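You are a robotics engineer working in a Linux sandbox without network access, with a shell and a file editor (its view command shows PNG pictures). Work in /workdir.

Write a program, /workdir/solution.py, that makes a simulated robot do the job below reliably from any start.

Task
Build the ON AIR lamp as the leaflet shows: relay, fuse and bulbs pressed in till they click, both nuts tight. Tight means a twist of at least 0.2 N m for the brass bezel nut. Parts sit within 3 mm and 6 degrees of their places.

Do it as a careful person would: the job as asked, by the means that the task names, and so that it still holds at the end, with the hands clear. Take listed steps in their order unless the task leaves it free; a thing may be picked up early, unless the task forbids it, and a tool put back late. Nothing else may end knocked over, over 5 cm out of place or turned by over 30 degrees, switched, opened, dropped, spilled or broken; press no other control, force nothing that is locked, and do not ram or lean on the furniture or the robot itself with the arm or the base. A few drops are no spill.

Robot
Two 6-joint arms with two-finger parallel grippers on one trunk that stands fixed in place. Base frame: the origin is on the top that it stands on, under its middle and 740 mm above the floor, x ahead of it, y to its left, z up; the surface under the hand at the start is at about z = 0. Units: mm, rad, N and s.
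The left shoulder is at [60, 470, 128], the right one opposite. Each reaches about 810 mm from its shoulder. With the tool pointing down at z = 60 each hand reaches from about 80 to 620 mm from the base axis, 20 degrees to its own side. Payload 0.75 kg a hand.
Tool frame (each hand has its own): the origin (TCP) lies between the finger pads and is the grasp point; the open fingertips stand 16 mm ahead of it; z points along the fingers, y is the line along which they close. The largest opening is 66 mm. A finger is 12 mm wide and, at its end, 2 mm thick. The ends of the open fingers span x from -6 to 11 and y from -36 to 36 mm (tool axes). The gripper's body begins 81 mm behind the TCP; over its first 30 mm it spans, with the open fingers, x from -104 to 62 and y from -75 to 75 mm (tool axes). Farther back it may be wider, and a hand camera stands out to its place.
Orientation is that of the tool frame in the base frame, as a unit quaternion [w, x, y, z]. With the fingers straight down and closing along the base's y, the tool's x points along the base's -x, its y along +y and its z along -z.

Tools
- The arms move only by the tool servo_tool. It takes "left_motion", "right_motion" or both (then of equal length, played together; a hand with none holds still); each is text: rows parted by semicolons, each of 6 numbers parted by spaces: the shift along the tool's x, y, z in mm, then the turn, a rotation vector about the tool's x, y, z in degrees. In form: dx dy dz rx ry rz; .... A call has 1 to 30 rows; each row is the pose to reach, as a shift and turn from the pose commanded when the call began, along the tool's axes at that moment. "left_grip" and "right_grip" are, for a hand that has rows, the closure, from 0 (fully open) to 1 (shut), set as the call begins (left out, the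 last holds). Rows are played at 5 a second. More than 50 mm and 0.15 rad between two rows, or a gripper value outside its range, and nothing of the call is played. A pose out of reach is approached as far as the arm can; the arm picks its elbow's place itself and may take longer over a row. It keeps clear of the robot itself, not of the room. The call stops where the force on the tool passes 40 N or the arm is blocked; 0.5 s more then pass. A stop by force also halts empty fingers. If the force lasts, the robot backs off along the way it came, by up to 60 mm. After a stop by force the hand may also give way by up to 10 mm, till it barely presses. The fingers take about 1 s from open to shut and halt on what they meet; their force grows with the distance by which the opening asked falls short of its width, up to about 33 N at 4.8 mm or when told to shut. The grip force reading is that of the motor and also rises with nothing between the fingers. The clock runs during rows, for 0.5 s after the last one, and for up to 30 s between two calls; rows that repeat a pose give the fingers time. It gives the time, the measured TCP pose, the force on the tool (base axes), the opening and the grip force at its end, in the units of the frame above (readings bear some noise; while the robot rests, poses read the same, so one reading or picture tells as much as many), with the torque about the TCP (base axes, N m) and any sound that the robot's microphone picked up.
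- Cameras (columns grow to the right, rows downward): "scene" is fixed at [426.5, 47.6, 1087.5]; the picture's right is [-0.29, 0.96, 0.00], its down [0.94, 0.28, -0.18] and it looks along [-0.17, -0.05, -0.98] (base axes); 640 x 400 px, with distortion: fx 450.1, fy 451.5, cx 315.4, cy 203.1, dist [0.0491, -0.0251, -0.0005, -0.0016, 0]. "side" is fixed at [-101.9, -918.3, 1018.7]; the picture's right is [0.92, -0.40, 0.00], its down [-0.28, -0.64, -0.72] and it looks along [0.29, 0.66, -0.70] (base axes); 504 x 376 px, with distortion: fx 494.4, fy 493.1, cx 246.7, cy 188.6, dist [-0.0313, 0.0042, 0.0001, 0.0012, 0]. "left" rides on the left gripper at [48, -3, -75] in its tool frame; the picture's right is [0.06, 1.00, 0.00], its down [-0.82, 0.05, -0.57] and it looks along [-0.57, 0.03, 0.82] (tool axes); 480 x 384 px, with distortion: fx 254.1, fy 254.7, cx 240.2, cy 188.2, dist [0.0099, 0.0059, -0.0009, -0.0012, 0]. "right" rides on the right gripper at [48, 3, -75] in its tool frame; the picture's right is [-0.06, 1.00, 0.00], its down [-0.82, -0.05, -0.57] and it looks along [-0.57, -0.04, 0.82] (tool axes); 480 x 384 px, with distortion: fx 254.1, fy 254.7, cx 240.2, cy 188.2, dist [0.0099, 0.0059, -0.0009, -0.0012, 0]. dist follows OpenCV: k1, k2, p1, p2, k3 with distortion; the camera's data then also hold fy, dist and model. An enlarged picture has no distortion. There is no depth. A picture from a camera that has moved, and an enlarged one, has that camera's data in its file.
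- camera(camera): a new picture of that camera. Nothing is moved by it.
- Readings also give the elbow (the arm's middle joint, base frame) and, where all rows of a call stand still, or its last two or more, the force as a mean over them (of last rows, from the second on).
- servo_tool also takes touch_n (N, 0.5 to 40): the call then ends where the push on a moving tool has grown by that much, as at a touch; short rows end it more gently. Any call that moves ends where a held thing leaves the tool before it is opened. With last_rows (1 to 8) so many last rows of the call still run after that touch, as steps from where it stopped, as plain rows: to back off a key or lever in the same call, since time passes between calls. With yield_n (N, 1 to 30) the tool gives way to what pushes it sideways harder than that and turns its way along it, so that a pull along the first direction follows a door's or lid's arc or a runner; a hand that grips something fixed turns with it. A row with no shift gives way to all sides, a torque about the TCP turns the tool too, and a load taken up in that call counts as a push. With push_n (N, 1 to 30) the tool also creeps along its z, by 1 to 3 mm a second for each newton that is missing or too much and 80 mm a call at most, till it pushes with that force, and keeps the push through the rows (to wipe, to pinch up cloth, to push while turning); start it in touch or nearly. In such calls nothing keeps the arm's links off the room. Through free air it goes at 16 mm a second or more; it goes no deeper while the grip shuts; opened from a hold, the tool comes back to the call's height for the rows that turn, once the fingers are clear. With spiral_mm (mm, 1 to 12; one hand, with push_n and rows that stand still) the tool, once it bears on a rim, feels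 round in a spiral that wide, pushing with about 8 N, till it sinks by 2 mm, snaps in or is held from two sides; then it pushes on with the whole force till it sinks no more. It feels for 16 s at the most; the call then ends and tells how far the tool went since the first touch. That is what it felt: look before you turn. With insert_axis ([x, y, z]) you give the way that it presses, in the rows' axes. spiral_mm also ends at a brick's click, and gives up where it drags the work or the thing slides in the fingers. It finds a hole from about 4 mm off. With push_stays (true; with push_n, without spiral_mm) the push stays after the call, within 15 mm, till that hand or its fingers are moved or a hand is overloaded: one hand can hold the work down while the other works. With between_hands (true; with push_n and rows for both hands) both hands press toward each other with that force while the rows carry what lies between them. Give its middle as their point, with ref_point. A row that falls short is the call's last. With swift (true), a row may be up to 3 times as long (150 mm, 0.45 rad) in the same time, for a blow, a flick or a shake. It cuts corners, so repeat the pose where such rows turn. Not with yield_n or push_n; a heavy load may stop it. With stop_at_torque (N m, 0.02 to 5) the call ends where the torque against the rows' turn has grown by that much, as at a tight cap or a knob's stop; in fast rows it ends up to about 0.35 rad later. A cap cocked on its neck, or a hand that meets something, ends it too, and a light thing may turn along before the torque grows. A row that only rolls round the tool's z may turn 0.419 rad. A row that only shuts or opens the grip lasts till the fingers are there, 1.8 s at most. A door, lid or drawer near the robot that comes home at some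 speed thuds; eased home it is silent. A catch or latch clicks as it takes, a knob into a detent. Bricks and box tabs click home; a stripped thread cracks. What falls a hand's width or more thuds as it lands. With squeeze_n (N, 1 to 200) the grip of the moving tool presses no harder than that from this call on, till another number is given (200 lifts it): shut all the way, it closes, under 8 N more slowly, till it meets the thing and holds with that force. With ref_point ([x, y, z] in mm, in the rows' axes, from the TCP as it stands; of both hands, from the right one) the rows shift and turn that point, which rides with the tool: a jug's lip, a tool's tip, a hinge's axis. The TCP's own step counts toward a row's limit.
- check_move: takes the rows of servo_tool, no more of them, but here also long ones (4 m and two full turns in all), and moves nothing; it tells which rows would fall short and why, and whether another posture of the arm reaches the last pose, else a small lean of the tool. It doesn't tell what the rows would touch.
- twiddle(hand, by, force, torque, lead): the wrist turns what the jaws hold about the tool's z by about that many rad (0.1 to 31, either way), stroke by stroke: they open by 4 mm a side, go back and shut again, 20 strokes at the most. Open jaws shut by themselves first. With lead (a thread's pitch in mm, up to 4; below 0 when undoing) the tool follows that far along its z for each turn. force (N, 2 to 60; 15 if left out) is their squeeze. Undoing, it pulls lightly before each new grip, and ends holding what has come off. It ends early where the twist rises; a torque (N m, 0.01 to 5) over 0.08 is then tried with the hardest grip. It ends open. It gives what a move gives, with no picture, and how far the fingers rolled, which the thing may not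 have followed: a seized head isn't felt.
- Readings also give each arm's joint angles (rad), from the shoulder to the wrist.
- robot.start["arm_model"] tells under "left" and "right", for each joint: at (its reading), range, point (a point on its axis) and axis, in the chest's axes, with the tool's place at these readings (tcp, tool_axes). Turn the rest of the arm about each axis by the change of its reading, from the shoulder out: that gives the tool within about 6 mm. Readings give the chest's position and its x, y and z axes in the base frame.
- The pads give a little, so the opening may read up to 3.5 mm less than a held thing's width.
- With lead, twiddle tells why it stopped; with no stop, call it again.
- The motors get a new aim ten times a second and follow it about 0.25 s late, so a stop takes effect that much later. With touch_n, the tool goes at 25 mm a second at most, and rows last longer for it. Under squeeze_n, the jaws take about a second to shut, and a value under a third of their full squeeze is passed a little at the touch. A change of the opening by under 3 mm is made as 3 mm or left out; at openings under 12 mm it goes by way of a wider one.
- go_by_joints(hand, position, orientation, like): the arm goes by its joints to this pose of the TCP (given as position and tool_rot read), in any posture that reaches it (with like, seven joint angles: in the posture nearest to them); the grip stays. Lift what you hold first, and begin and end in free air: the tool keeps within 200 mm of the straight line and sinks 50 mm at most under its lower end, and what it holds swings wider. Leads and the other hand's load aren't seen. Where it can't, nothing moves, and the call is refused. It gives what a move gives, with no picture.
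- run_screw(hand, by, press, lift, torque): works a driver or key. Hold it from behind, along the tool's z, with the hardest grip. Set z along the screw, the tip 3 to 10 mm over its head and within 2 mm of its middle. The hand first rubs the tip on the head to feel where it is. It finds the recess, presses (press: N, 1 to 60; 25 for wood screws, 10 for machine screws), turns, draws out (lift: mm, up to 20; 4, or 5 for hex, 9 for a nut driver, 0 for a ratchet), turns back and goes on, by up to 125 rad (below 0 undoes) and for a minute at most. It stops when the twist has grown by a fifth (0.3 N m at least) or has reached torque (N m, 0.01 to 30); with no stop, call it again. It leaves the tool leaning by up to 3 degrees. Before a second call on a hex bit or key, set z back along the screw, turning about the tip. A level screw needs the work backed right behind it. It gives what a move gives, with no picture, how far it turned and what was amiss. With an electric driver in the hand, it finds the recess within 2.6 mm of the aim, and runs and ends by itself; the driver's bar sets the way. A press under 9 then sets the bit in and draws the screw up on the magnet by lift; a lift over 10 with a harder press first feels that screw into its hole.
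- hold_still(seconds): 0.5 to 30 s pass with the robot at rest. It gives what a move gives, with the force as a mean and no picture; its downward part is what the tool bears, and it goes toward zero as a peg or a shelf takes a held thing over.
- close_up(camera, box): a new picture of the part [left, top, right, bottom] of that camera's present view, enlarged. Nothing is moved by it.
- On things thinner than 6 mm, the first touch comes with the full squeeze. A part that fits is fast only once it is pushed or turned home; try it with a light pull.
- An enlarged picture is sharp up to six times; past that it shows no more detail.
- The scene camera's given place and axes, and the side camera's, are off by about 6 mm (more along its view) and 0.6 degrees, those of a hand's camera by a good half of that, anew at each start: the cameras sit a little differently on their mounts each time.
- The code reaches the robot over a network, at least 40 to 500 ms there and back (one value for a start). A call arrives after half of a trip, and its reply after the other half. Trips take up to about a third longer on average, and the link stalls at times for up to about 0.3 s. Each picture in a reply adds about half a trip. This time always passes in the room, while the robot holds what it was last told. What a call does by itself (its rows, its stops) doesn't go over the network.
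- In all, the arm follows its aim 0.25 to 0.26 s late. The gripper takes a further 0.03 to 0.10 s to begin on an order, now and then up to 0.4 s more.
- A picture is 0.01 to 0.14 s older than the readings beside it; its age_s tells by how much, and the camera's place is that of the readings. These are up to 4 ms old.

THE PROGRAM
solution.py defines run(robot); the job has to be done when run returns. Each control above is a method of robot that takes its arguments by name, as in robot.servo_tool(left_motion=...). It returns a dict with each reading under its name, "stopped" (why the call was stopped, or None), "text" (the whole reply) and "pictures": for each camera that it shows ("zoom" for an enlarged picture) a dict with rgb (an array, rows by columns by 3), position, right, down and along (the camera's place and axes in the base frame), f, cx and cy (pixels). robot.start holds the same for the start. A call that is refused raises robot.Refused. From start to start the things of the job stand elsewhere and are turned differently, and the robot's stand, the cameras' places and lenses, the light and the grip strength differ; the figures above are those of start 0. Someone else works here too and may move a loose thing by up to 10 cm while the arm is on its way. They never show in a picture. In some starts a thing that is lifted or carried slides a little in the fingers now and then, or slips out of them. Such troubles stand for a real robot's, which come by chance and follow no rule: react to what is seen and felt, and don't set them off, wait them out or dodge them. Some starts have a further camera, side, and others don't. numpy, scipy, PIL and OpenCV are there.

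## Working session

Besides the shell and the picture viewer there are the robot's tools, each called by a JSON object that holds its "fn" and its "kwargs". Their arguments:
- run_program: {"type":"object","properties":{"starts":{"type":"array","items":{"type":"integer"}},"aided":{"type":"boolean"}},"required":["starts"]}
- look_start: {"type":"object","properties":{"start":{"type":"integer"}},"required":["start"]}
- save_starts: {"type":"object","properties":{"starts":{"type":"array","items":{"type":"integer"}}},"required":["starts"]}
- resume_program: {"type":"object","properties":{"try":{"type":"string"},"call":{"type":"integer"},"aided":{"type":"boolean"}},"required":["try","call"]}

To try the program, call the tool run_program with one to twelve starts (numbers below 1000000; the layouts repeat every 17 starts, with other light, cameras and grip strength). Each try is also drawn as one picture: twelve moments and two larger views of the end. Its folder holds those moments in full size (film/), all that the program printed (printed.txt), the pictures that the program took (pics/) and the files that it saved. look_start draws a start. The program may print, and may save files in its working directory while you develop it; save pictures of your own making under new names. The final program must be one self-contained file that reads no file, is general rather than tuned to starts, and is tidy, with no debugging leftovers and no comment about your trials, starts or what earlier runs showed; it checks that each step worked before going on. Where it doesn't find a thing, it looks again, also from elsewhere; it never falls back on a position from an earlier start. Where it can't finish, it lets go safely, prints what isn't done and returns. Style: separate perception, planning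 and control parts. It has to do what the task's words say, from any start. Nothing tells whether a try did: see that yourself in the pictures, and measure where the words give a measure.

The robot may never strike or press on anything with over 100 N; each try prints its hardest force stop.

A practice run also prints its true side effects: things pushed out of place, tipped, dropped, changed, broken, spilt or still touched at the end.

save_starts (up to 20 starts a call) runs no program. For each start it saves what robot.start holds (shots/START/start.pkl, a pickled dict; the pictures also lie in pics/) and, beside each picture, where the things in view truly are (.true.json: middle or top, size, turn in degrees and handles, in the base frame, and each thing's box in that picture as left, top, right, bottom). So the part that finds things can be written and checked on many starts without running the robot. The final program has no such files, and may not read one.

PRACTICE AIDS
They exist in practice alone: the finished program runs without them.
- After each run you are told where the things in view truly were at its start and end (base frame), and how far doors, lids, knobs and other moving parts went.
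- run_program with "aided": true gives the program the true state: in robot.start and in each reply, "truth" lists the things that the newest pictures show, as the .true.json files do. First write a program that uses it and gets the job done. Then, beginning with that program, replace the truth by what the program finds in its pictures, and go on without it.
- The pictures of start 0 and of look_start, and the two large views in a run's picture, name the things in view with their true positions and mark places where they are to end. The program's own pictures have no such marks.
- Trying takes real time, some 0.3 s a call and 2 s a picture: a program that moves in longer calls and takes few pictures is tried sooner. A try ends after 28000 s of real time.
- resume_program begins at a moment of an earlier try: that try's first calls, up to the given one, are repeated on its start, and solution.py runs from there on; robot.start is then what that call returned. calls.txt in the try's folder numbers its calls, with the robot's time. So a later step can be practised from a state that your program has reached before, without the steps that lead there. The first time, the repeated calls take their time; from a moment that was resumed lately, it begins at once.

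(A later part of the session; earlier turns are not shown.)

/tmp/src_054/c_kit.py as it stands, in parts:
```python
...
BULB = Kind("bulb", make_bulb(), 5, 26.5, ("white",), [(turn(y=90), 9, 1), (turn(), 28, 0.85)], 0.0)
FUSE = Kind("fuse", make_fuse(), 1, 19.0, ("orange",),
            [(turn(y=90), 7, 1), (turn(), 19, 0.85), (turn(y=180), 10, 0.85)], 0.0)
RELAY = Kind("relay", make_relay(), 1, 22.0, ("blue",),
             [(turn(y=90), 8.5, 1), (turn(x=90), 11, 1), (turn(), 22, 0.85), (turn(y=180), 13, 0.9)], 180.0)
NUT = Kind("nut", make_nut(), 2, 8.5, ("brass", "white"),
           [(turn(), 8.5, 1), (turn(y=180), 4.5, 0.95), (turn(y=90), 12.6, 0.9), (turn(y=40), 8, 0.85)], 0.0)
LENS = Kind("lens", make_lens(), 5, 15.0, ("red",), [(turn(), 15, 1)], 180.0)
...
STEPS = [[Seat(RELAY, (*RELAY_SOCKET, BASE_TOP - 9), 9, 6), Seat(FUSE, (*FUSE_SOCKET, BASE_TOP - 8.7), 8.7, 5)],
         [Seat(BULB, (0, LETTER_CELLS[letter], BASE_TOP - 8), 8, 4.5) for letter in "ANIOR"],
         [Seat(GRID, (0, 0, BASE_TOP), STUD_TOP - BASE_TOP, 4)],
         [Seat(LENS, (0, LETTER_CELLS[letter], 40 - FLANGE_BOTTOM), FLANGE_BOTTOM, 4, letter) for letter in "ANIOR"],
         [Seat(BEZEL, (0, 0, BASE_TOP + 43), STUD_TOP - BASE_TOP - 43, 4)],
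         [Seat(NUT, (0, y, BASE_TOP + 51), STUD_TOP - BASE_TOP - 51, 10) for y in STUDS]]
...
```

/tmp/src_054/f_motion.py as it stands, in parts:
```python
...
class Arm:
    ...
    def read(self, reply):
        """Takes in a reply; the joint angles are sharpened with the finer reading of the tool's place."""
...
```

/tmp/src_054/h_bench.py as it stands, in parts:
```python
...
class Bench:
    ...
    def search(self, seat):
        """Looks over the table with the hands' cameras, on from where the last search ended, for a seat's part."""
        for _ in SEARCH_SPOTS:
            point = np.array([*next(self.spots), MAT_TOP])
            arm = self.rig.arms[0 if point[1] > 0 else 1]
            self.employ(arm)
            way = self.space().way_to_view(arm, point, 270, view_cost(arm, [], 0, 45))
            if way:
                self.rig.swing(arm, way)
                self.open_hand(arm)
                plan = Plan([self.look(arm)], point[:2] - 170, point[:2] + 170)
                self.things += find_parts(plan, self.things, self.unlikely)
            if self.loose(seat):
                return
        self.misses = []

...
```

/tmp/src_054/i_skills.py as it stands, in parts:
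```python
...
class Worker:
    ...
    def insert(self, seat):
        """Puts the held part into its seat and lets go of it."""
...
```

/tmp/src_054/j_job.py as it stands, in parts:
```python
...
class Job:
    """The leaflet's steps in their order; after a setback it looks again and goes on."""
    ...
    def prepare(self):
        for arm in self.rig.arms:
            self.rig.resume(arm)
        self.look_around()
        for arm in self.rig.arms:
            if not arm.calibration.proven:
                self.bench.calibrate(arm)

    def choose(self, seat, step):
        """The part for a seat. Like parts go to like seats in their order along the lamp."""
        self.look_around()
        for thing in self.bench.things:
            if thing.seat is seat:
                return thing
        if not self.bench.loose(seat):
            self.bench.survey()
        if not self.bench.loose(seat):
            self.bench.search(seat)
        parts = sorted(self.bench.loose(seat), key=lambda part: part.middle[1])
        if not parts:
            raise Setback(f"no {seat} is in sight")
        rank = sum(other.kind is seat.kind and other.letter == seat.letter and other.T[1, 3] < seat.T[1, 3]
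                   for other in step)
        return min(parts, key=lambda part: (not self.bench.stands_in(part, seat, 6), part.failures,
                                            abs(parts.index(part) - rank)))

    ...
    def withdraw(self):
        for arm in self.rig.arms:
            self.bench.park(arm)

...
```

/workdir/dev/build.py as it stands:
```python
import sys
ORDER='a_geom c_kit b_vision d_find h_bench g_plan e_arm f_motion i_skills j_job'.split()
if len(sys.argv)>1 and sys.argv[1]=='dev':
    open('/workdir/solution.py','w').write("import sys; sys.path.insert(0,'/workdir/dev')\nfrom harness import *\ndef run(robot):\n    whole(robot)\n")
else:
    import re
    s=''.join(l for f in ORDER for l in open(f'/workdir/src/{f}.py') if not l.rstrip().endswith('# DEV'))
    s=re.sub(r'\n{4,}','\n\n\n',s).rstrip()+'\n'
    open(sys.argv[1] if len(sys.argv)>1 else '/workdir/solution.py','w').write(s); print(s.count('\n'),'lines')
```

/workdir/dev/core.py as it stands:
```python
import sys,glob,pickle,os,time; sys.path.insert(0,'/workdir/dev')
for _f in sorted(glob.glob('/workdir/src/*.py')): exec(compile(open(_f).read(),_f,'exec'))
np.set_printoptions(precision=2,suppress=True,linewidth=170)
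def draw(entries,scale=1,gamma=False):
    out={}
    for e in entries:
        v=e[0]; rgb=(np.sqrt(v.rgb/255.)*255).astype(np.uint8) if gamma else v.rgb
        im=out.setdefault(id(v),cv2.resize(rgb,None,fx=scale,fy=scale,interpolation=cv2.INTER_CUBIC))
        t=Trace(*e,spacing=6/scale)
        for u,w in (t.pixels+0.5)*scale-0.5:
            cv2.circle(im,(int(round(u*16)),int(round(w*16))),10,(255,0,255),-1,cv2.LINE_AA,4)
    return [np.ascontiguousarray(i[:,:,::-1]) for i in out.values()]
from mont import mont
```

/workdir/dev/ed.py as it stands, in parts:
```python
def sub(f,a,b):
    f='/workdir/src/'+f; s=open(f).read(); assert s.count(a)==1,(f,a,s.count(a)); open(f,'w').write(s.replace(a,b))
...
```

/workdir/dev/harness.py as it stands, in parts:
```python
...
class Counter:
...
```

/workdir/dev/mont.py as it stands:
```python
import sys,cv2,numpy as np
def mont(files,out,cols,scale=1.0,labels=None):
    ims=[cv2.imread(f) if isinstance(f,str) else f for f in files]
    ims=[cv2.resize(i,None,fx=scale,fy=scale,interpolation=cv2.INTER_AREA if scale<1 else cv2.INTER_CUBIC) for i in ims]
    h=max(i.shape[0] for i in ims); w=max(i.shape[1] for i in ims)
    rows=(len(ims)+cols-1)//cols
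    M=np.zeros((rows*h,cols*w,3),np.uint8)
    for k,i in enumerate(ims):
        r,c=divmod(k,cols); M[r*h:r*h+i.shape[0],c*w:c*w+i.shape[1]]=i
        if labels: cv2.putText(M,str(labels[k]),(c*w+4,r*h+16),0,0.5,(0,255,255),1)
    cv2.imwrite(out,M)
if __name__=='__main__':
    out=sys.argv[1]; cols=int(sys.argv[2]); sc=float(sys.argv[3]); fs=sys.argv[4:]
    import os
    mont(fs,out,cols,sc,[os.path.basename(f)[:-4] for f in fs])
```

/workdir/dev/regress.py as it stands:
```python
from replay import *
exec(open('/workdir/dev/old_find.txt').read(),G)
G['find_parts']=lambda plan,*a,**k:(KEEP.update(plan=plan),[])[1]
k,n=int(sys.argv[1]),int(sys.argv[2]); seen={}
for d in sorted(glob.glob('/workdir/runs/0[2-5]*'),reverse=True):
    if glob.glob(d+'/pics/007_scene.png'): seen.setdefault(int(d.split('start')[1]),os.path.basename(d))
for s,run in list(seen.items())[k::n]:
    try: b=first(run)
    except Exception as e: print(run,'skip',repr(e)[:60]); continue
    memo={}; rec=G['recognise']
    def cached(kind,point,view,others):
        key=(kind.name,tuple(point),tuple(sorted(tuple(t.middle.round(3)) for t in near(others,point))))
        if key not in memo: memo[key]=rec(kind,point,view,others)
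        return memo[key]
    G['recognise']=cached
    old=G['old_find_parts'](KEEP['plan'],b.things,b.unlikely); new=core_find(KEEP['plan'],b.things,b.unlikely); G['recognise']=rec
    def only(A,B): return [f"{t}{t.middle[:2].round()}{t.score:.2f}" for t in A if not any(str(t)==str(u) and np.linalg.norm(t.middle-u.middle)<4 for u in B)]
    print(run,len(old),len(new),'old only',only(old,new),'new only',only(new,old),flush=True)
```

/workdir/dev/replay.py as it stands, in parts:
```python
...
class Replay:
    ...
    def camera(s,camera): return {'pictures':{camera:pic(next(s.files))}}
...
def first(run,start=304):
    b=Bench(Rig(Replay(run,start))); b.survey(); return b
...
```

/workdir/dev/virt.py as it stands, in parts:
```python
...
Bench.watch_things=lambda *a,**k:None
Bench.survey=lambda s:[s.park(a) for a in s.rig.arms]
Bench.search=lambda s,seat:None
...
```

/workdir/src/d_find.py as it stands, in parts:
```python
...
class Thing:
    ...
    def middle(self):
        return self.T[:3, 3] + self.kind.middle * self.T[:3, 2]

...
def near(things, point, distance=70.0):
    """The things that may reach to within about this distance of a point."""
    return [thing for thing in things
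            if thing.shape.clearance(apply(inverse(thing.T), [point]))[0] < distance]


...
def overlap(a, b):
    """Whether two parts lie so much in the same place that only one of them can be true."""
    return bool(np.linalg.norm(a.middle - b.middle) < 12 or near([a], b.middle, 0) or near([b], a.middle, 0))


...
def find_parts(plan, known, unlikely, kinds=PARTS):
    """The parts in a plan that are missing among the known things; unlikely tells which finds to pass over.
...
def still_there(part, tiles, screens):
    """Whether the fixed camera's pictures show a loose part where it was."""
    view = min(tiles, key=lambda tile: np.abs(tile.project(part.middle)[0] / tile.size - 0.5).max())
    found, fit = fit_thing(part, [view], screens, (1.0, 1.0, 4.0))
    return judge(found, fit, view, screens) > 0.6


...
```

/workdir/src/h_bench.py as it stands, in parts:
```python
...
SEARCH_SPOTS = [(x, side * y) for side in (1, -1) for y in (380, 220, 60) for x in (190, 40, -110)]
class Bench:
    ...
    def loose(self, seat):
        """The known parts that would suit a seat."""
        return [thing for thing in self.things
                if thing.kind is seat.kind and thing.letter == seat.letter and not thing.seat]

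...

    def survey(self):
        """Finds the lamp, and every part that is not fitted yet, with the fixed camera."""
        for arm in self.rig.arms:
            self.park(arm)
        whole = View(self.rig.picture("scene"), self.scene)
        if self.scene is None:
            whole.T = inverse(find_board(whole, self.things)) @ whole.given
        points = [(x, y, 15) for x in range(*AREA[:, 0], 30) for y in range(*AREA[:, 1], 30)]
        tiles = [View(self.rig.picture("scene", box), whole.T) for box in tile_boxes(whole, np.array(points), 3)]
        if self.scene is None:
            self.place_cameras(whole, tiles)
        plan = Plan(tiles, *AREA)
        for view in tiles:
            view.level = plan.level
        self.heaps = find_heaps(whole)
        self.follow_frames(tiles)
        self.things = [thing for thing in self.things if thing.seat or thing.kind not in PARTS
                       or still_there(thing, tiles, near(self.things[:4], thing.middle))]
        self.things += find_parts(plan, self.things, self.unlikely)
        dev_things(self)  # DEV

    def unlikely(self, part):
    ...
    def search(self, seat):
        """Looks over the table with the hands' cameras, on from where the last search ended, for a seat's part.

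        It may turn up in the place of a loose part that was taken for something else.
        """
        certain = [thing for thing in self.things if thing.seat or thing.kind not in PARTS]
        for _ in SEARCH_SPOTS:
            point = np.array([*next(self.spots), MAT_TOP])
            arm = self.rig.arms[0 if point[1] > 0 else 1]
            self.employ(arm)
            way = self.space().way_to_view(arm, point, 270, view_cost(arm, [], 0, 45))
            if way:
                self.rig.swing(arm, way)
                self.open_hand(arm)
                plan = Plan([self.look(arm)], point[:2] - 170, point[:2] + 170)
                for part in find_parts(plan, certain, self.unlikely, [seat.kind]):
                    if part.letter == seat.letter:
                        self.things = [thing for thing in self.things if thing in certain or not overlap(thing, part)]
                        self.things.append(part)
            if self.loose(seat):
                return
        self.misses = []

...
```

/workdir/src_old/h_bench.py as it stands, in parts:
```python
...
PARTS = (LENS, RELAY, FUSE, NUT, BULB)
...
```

```bash
cd /workdir; pkill -f regress.py; cat > solution.py <<'EOF'
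import sys; sys.path.insert(0,'/workdir/dev')
from harness import *
import core
def run(robot):
    sys.stdout.reconfigure(line_buffering=True)
    G=core.__dict__; exec(open('/workdir/dev/old_find.txt').read(),G)
    for n in ('dev_note','dev_things','dev_look','dev_fit'): G[n]=lambda *a,**k:None
    new=G['find_parts']; G['find_parts']=G['old_find_parts']
    job=Job(Counter(robot)); job.prepare(); G['find_parts']=new
    b=job.bench; show=lambda ts:[f"{t}{t.middle[:2].round()}{t.score:.2f}" for t in ts]
    print('survey',show(b.things[4:]))
    seats=sum(STEPS,[])
    for name,side in (('bulb',-1),('bulb',1),('nut',-1),('fuse',-1),('relay',1),('lens R',1)):
        seat=next(s for s in seats if str(s)==name); gone=b.loose(seat); b.things=[t for t in b.things if t not in gone]; before=list(b.things)
        b.spots=itertools.cycle(sorted([s for s in SEARCH_SPOTS if s[1]*side>0],key=lambda s:(-abs(s[1]),s[0]!=40)))
        t0=time.time(); b.search(seat)
        print(name,'found',show(b.loose(seat)),'dropped',show([t for t in before if t not in b.things]),'%.0fs'%(time.time()-t0))
        b.things+=[t for t in gone if not any(overlap(t,u) for u in b.loose(seat))]
    job.withdraw()
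EOF
```

```text
(no output)
```

{"fn": "run_program", "kwargs": {"starts": [304,212,60], "aided": true}}

```text
start 304: the program ran to its end; ended at 258 s after 94 calls; force stops 0; side effects: none; picture: runs/056_start304/film.png
truly, at the start (base frame, mm): white reflector grid middle [370.0, 35.0, 32.0], turned -90.0 degrees; red letter lens middle [147.0, -287.0, 11.0], turned 169.0 degrees; red letter lens middle [212.0, -207.0, 21.0], turned -11.0 degrees; red letter lens middle [159.0, 211.0, 13.0], turned 93.0 degrees; red letter lens middle [420.0, 491.0, 11.0], turned 130.0 degrees; red letter lens middle [231.0, 352.0, 21.0], turned 79.0 degrees; black lamp bezel middle [463.0, 35.0, 22.0], turned -90.0 degrees; blue tally relay middle [374.0, 431.0, 19.0], turned -44.0 degrees; orange fuse carrier middle [324.0, -202.0, 17.0], turned 170.0 degrees; push-in bulb middle [359.0, 485.0, 9.0], turned 3.0 degrees; push-in bulb middle [450.0, 260.0, 19.0], turned -50.0 degrees; push-in bulb middle [312.0, 489.0, 9.0], turned -107.0 degrees; push-in bulb middle [339.0, -407.0, 9.0], turned 96.0 degrees; push-in bulb middle [314.0, -311.0, 19.0], turned -61.0 degrees; brass bezel nut middle [372.0, -169.0, 17.0], turned 130.0 degrees; brass bezel nut middle [398.0, -371.0, 12.0], turned -44.0 degrees
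truly, at the end (base frame, mm): white reflector grid middle [370.0, 35.0, 32.0], turned -90.0 degrees; red letter lens middle [147.0, -287.0, 11.0], turned 169.0 degrees; red letter lens middle [212.0, -207.0, 21.0], turned -11.0 degrees; red letter lens middle [159.0, 211.0, 13.0], turned 93.0 degrees; red letter lens middle [420.0, 491.0, 11.0], turned 130.0 degrees; red letter lens middle [231.0, 352.0, 21.0], turned 79.0 degrees; black lamp bezel middle [463.0, 35.0, 22.0], turned -90.0 degrees; blue tally relay middle [374.0, 431.0, 19.0], turned -44.0 degrees; orange fuse carrier middle [324.0, -202.0, 17.0], turned 170.0 degrees; push-in bulb middle [359.0, 485.0, 9.0], turned 3.0 degrees; push-in bulb middle [450.0, 260.0, 19.0], turned -50.0 degrees; push-in bulb middle [312.0, 489.0, 9.0], turned -107.0 degrees; push-in bulb middle [339.0, -407.0, 9.0], turned 96.0 degrees; push-in bulb middle [314.0, -311.0, 19.0], turned -61.0 degrees; brass bezel nut middle [372.0, -169.0, 17.0], turned 130.0 degrees; brass bezel nut middle [398.0, -371.0, 12.0], turned -44.0 degrees
survey ['lens R[-29. 317.]0.97', 'lens O[-113. -320.]0.96', 'lens I[160. 456.]0.94', 'lens N[ -48. -240.]0.93', 'lens A[-101.  177.]0.90', 'relay[111. 393.]0.85', 'fuse[  65. -243.]0.58', 'nut[ 112. -204.]0.84', 'nut[  86. -438.]0.62', 'bulb[  49. -341.]0.77', 'bulb[183. 229.]0.75', 'bulb[ 54. 462.]0.75', 'bulb[ 91. 450.]0.72']
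bulb found ['bulb[  49. -340.]0.75', 'bulb[  90. -442.]0.60'] dropped ['nut[  86. -438.]0.62'] 8s
bulb found ['bulb[184. 227.]0.64', 'bulb[ 94. 450.]0.64', 'bulb[ 55. 462.]0.55'] dropped [] 11s
nut found ['nut[ 112. -203.]0.72', 'nut[ 138. -408.]0.71'] dropped [] 10s
fuse found ['fuse[  64. -241.]0.76'] dropped [] 4s
relay found ['relay[111. 392.]0.84'] dropped [] 9s
lens R found ['lens R[-29. 318.]0.90'] dropped [] 16s

start 212: the program ran to its end; ended at 248 s after 103 calls; force stops 0; side effects: none; picture: runs/056_start212/film.png
truly, at the start (base frame, mm): white reflector grid middle [362.0, 44.0, 32.0], turned -90.0 degrees; red letter lens middle [169.0, -288.0, 17.0], turned -23.0 degrees; red letter lens middle [283.0, -371.0, 19.0], turned 160.0 degrees; red letter lens middle [221.0, 305.0, 21.0], turned 2.0 degrees; red letter lens middle [306.0, 288.0, 21.0], turned 17.0 degrees; red letter lens middle [245.0, 375.0, 21.0], turned -90.0 degrees; black lamp bezel middle [463.0, 35.0, 22.0], turned -90.0 degrees; blue tally relay middle [511.0, 394.0, 17.0], turned 74.0 degrees; orange fuse carrier middle [461.0, -197.0, 17.0], turned -121.0 degrees; push-in bulb middle [346.0, 460.0, 8.0], turned 61.0 degrees; push-in bulb middle [375.0, 402.0, 19.0], turned -116.0 degrees; push-in bulb middle [448.0, 472.0, 9.0], turned 113.0 degrees; push-in bulb middle [451.0, -251.0, 30.0], turned 101.0 degrees; push-in bulb middle [340.0, -153.0, 19.0], turned 173.0 degrees; brass bezel nut middle [389.0, -177.0, 17.0], turned -18.0 degrees; brass bezel nut middle [404.0, -239.0, 17.0], turned -9.0 degrees
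truly, at the end (base frame, mm): white reflector grid middle [362.0, 44.0, 32.0], turned -90.0 degrees; red letter lens middle [169.0, -288.0, 17.0], turned -23.0 degrees; red letter lens middle [283.0, -371.0, 19.0], turned 160.0 degrees; red letter lens middle [221.0, 305.0, 21.0], turned 2.0 degrees; red letter lens middle [306.0, 288.0, 21.0], turned 17.0 degrees; red letter lens middle [245.0, 375.0, 21.0], turned -90.0 degrees; black lamp bezel middle [463.0, 35.0, 22.0], turned -90.0 degrees; blue tally relay middle [511.0, 394.0, 17.0], turned 74.0 degrees; orange fuse carrier middle [461.0, -197.0, 17.0], turned -121.0 degrees; push-in bulb middle [346.0, 460.0, 8.0], turned 61.0 degrees; push-in bulb middle [375.0, 402.0, 19.0], turned -116.0 degrees; push-in bulb middle [448.0, 472.0, 9.0], turned 113.0 degrees; push-in bulb middle [451.0, -251.0, 30.0], turned 101.0 degrees; push-in bulb middle [340.0, -153.0, 19.0], turned 173.0 degrees; brass bezel nut middle [389.0, -177.0, 17.0], turned -18.0 degrees; brass bezel nut middle [404.0, -239.0, 17.0], turned -9.0 degrees
survey ['lens R[-15. 340.]0.92', 'lens A[-39. 270.]0.92', 'lens I[ 46. 253.]0.90', 'lens O[ -92. -323.]0.87', 'relay[255. 358.]0.87', 'fuse[ 205. -234.]0.70', 'nut[ 129. -212.]0.83', 'nut[ 144. -274.]0.82', 'bulb[  78. -196.]0.84', 'bulb[ 81. 431.]0.81', 'bulb[191. 430.]0.80', 'bulb[108. 371.]0.73', 'bulb[ 191. -286.]0.55']
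bulb found ['bulb[ 148. -272.]0.59'] dropped ['nut[ 144. -274.]0.82'] 6s
bulb found ['bulb[108. 371.]0.76', 'bulb[ 81. 431.]0.70'] dropped [] 10s
nut found ['nut[ 144. -274.]0.83', 'nut[ 129. -212.]0.81'] dropped ['bulb[ 148. -272.]0.59'] 8s
fuse found ['fuse[ 207. -234.]0.67'] dropped [] 3s
relay found ['relay[255. 358.]0.87'] dropped [] 11s
lens R found ['lens R[-16. 341.]0.88'] dropped [] 15s

start 60: the program ran to its end; ended at 243 s after 103 calls; force stops 0; side effects: none; picture: runs/056_start60/film.png
truly, at the start (base frame, mm): white reflector grid middle [370.0, 35.0, 32.0], turned -90.0 degrees; red letter lens middle [229.0, -375.0, 18.0], turned -167.0 degrees; red letter lens middle [165.0, -115.0, 16.0], turned -170.0 degrees; red letter lens middle [210.0, 270.0, 21.0], turned 23.0 degrees; red letter lens middle [448.0, 481.0, 11.0], turned -133.0 degrees; red letter lens middle [273.0, 364.0, 21.0], turned -69.0 degrees; black lamp bezel middle [463.0, 35.0, 22.0], turned -90.0 degrees; blue tally relay middle [367.0, 299.0, 19.0], turned -99.0 degrees; orange fuse carrier middle [406.0, -171.0, 17.0], turned -39.0 degrees; push-in bulb middle [388.0, 388.0, 19.0], turned -126.0 degrees; push-in bulb middle [492.0, 334.0, 19.0], turned 152.0 degrees; push-in bulb middle [374.0, 459.0, 9.0], turned -133.0 degrees; push-in bulb middle [337.0, -203.0, 19.0], turned 84.0 degrees; push-in bulb middle [329.0, -288.0, 19.0], turned -42.0 degrees; brass bezel nut middle [487.0, -190.0, 17.0], turned -131.0 degrees; brass bezel nut middle [402.0, -284.0, 17.0], turned 145.0 degrees
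truly, at the end (base frame, mm): white reflector grid middle [370.0, 35.0, 32.0], turned -90.0 degrees; red letter lens middle [229.0, -375.0, 18.0], turned -167.0 degrees; red letter lens middle [165.0, -115.0, 16.0], turned -170.0 degrees; red letter lens middle [210.0, 270.0, 21.0], turned 23.0 degrees; red letter lens middle [448.0, 481.0, 11.0], turned -133.0 degrees; red letter lens middle [273.0, 364.0, 21.0], turned -69.0 degrees; black lamp bezel middle [463.0, 35.0, 22.0], turned -90.0 degrees; blue tally relay middle [367.0, 299.0, 19.0], turned -99.0 degrees; orange fuse carrier middle [406.0, -171.0, 17.0], turned -39.0 degrees; push-in bulb middle [388.0, 388.0, 19.0], turned -126.0 degrees; push-in bulb middle [492.0, 334.0, 19.0], turned 152.0 degrees; push-in bulb middle [374.0, 459.0, 9.0], turned -133.0 degrees; push-in bulb middle [337.0, -203.0, 19.0], turned 84.0 degrees; push-in bulb middle [329.0, -288.0, 19.0], turned -42.0 degrees; brass bezel nut middle [487.0, -190.0, 17.0], turned -131.0 degrees; brass bezel nut middle [402.0, -284.0, 17.0], turned 145.0 degrees
survey ['lens R[ 13. 329.]0.97', 'lens I[188. 446.]0.95', 'lens N[ -96. -150.]0.90', 'lens A[-50. 235.]0.90', 'relay[103. 265.]0.90', 'fuse[ 142. -205.]0.81', 'nut[ 142. -319.]0.88', 'nut[ 227. -225.]0.87', 'bulb[  76. -246.]0.85', 'bulb[  63. -318.]0.84', 'bulb[239. 295.]0.82', 'bulb[119. 430.]0.75', 'bulb[133. 360.]0.72']
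bulb found ['bulb[  63. -318.]0.82', 'bulb[  76. -246.]0.60', 'bulb[ 144. -318.]0.59'] dropped ['nut[ 142. -319.]0.88'] 6s
bulb found ['bulb[133. 360.]0.76', 'bulb[120. 429.]0.66', 'bulb[106. 261.]0.57'] dropped ['relay[103. 265.]0.90'] 11s
nut found ['nut[ 135. -324.]0.52'] dropped ['bulb[ 144. -318.]0.59'] 9s
fuse found ['fuse[ 140. -207.]0.76'] dropped [] 4s
relay found ['relay[103. 266.]0.83'] dropped ['bulb[106. 261.]0.57'] 23s
lens R found ['lens R[ 13. 330.]0.89'] dropped [] 6s
```

```bash
cd /workdir; python dev/build.py; python dev/lint.py
```

```text
2759 lines
unused top []
attrs never read set()
```

```bash
cd /workdir/dev; python - <<'EOF'
from ed import *
sub('h_bench.py','''        """Looks over the table with the hands' cameras, on from where the last search ended, for a seat's part.

        It may turn up in the place of a loose part that was taken for something else.
        """
        certain = [thing for thing in self.things if thing.seat or thing.kind not in PARTS]
''','''        """Looks over the table with the hands' cameras, on from where the last search ended, for a seat's part."""
''')
sub('h_bench.py','''                for part in find_parts(plan, certain, self.unlikely, [seat.kind]):
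                    if part.letter == seat.letter:
                        self.things = [thing for thing in self.things if thing in certain or not overlap(thing, part)]
                        self.things.append(part)
            if self.loose(seat):
''','''                self.things += find_parts(plan, self.things, self.unlikely)
            if self.loose(seat):
''')
sub('h_bench.py','''    def survey(self):
        """Finds the lamp, and every part that is not fitted yet, with the fixed camera."""
''','''    def survey(self, missing=None):
        """Finds the lamp, and every part that is not fitted yet, with the fixed camera.

        A missing kind may have been taken for another; then the loose parts are found afresh, that kind first.
        """
''')
sub('h_bench.py','''                       or still_there(thing, tiles, near(self.things[:4], thing.middle))]
''','''                       or not missing and still_there(thing, tiles, near(self.things[:4], thing.middle))]
        if missing:
            self.things += find_parts(plan, self.things, self.unlikely, [missing])
''')
sub('j_job.py','''            self.bench.search(seat)
''','''            self.bench.search(seat)
        if not self.bench.loose(seat):
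            self.bench.survey(seat.kind)
''')
EOF
sed -i 's/^Bench.survey=lambda s:/Bench.survey=lambda s,missing=None:/' virt.py
cat > t304.py <<'EOF'
from replay import *
exec(open('/workdir/dev/old_find.txt').read(),G)
show=lambda ts:[f"{t}{t.middle[:2].round()}{t.score:.2f}" for t in ts]
for run in sys.argv[1:]:
    G['find_parts']=G['old_find_parts']; b=first(run); G['find_parts']=core_find
    before=list(b.things); print(run,'old',show(b.things[11:]))
    for kind in (BULB,NUT,LENS,FUSE,RELAY):
        b.things=list(before); b.rig.robot=Replay(run,304); b.survey(kind)
        diff=lambda A,B:show([t for t in A[4:] if not any(str(t)==str(u) and np.linalg.norm(t.middle-u.middle)<4 for u in B)])
        print('  ',kind.name,len(b.things)-4,'lost',diff(before,b.things),'new',diff(b.things,before),flush=True)
EOF
(timeout 500 python t304.py 054_start304 048_start212 > /tmp/a.txt 2>&1 &); timeout 500 python t304.py 034_start60 040_start1079 > /tmp/b.txt 2>&1; sleep 15; cut -c1-260 /tmp/a.txt /tmp/b.txt
```

```text
054_start304 old ['nut[ 112. -204.]0.84', 'nut[  86. -438.]0.63', 'bulb[  49. -341.]0.77', 'bulb[183. 229.]0.75', 'bulb[ 54. 462.]0.75', 'bulb[ 91. 450.]0.72']
   bulb 14 lost ['nut[  86. -438.]0.63'] new ['bulb[  87. -440.]0.81', 'nut[ 139. -408.]0.61']
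   nut 13 lost [] new []
   lens 14 lost ['nut[  86. -438.]0.63'] new ['bulb[  87. -440.]0.81', 'nut[ 139. -408.]0.61']
   fuse 14 lost ['nut[  86. -438.]0.63'] new ['bulb[  87. -440.]0.81', 'nut[ 139. -408.]0.61']
   relay 14 lost ['nut[  86. -438.]0.63'] new ['bulb[  87. -440.]0.81', 'nut[ 139. -408.]0.61']
048_start212 old ['nut[ 144. -274.]0.80', 'bulb[  78. -196.]0.84', 'bulb[ 81. 431.]0.81', 'bulb[191. 430.]0.80', 'bulb[108. 371.]0.73', 'bulb[ 191. -286.]0.52']
   bulb 13 lost [] new []
   nut 13 lost [] new []
   lens 13 lost [] new []
   fuse 13 lost [] new []
   relay 13 lost [] new []
034_start60 old ['nut[ 227. -225.]0.87', 'bulb[  76. -246.]0.86', 'bulb[  63. -318.]0.83', 'bulb[239. 295.]0.82', 'bulb[119. 430.]0.76', 'bulb[133. 360.]0.72']
   bulb 13 lost [] new []
   nut 13 lost [] new []
   lens 13 lost [] new []
   fuse 13 lost [] new []
   relay 13 lost [] new []
040_start1079 old ['nut[ 144. -274.]0.91', 'nut[ 129. -212.]0.90', 'bulb[ 191. -286.]0.71', 'bulb[108. 371.]0.69', 'bulb[  78. -195.]0.67', 'bulb[ 78. 434.]0.59']
   bulb 13 lost [] new []
   nut 13 lost [] new []
   lens 13 lost [] new []
   fuse 13 lost [] new []
   relay 13 lost [] new []
```

```bash
cd /workdir; python dev/build.py; python dev/lint.py; grep -n "DEV\|dev_\|truth\|open(\|DEBUG" solution.py | head; python -c "
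import ast,sys; ast.parse(open('solution.py').read()); import solution; print('imports ok')"; diff /tmp/sol_054.py solution.py | head -150; cp solution.py /tmp/sol_057.py; rm -rf /tmp/src_057; cp -r src /tmp/src_057
```

```text
2759 lines
unused top []
attrs never read set()
imports ok
579a580,582
> FAIR_MATCH, GOOD_MATCH = 0.5, 0.62  # Scores from which a find counts, and from which the looking ends.
> 
> 
863,889c866,911
< def find_parts(plan, known, unlikely, least=0.5):
<     """The parts in a plan that are missing among the known things; unlikely tells which places to pass over."""
<     found, wanted = [], {kind: kind.count - sum(thing.kind is kind for thing in known) for kind in PARTS}
<     for kind in PARTS:
<         options, tried = [], []
<         for point, view in plan.spots(kind):
<             if sum(score > least + 0.12 for _, score in options) >= wanted[kind] or len(tried) > 24:
<                 break
<             taken = [thing for thing in known + found + [thing for thing, score in options if score > least]
<                      if thing.kind in PARTS or thing.kind is GRID and not thing.fitted and kind.colours[-1] == "white"]
<             eye, end = view.T[:3, 3], view.on_level(view.project(point), -5)
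<             covers = [(LEAFLET, np.eye(4))] + [(thing.shape, inverse(thing.T)) for thing in taken]
<             if any(np.linalg.norm(point - other) < 6 for other in tried) or any(
<                     shape.hides(apply(T, eye), apply(T, end))[0] for shape, T in covers):
<                 continue
<             tried.append(point)
<             thing, score = recognise(kind, point, view, known + found)
<             if thing and not unlikely(thing.middle):
<                 options.append((thing, score))
<         chosen = []
<         for thing, score in sorted(options, key=lambda option: -option[1]):
<             if score > least and len(chosen) < wanted[kind] and not any(
<                     np.linalg.norm(thing.middle - other.middle) < 12 or thing.letter and thing.letter == other.letter
<                     for other in chosen + found + [other for other in known if other.kind.colours]):
<                 chosen.append(thing)
<         found += chosen
<     return found
---
> def candidates(plan, kind, known, unlikely):
>     """Parts of one kind, each with its score, that may lie at the spots which no known thing explains."""
>     options, tried, wanted = [], [], kind.count - sum(thing.kind is kind for thing in known)
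>     for point, view in plan.spots(kind):
>         if sum(score > GOOD_MATCH for _, score in options) >= wanted or len(tried) > 24:
>             break
>         taken = [thing for thing in known + [thing for thing, score in options if score > FAIR_MATCH]
>                  if thing.kind in PARTS or thing.kind is GRID and not thing.fitted and "white" in kind.colours]
>         eye, end = view.T[:3, 3], view.on_level(view.project(point), -5)
>         covers = [(LEAFLET, np.eye(4))] + [(thing.shape, inverse(thing.T)) for thing in taken]
>         if any(np.linalg.norm(point - other) < 6 for other in tried) or any(
>                 shape.hides(apply(T, eye), apply(T, end))[0] for shape, T in covers):
>             continue
>         tried.append(point)
>         thing, score = recognise(kind, point, view, known)
>         if thing and not unlikely(thing):
>             options.append((thing, score))
>     return options
> 
> 
> def overlap(a, b):
>     """Whether two parts lie so much in the same place that only one of them can be true."""
>     return bool(np.linalg.norm(a.middle - b.middle) < 12 or near([a], b.middle, 0) or near([b], a.middle, 0))
> 
> 
> def likeliest(options, known):
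>     """The candidates that go with each other and with the known things; the better of two rivals wins."""
>     chosen = []
>     for thing, score in sorted(options, key=lambda option: -option[1]):
>         others = chosen + [other for other in known if other.kind in PARTS]
>         if score > FAIR_MATCH and sum(other.kind is thing.kind for other in others) < thing.kind.count and not any(
>                 overlap(thing, other) or thing.letter and thing.letter == other.letter for other in others):
>             chosen.append(thing)
>     return chosen
> 
> 
> def find_parts(plan, known, unlikely, kinds=PARTS):
>     """The parts in a plan that are missing among the known things; unlikely tells which finds to pass over.
> 
>     Kinds that share a colour vie for the same spots.
>     """
>     options = []
>     for kind in kinds:
>         settled = [thing for thing in likeliest(options, known) if not set(thing.kind.colours) & set(kind.colours)]
>         options += candidates(plan, kind, known + settled, unlikely)
>     return likeliest(options, known)
1122,1123c1144,1148
<     def survey(self):
<         """Finds the lamp, and every part that is not fitted yet, with the fixed camera."""
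---
>     def survey(self, missing=None):
>         """Finds the lamp, and every part that is not fitted yet, with the fixed camera.
> 
>         A missing kind may have been taken for another; then the loose parts are found afresh, that kind first.
>         """
1139c1164,1166
<                        or still_there(thing, tiles, near(self.things[:4], thing.middle))]
---
>                        or not missing and still_there(thing, tiles, near(self.things[:4], thing.middle))]
>         if missing:
>             self.things += find_parts(plan, self.things, self.unlikely, [missing])
1142,1145c1169,1172
<     def unlikely(self, point):
<         """Whether a place lies on a heap, or close looks have twice found nothing there."""
<         return sum(np.linalg.norm((point - miss)[:2]) < 10 for miss in self.misses) > 1 \
<             or any(heap.clearance(np.array([[*point[:2], 40]]))[0] < -18 for heap in self.heaps)
---
>     def unlikely(self, part):
>         """Whether a find lies on a heap, or close looks have twice found no such part there."""
>         return sum(miss.kind is part.kind and overlap(miss, part) for miss in self.misses) > 1 \
>             or any(heap.clearance(np.array([[*part.middle[:2], 40]]))[0] < -18 for heap in self.heaps)
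1297c1324
<                 self.misses.append(part.middle)
---
>                 self.misses.append(part)
2686a2714,2715
>         if not self.bench.loose(seat):
>             self.bench.survey(seat.kind)
```

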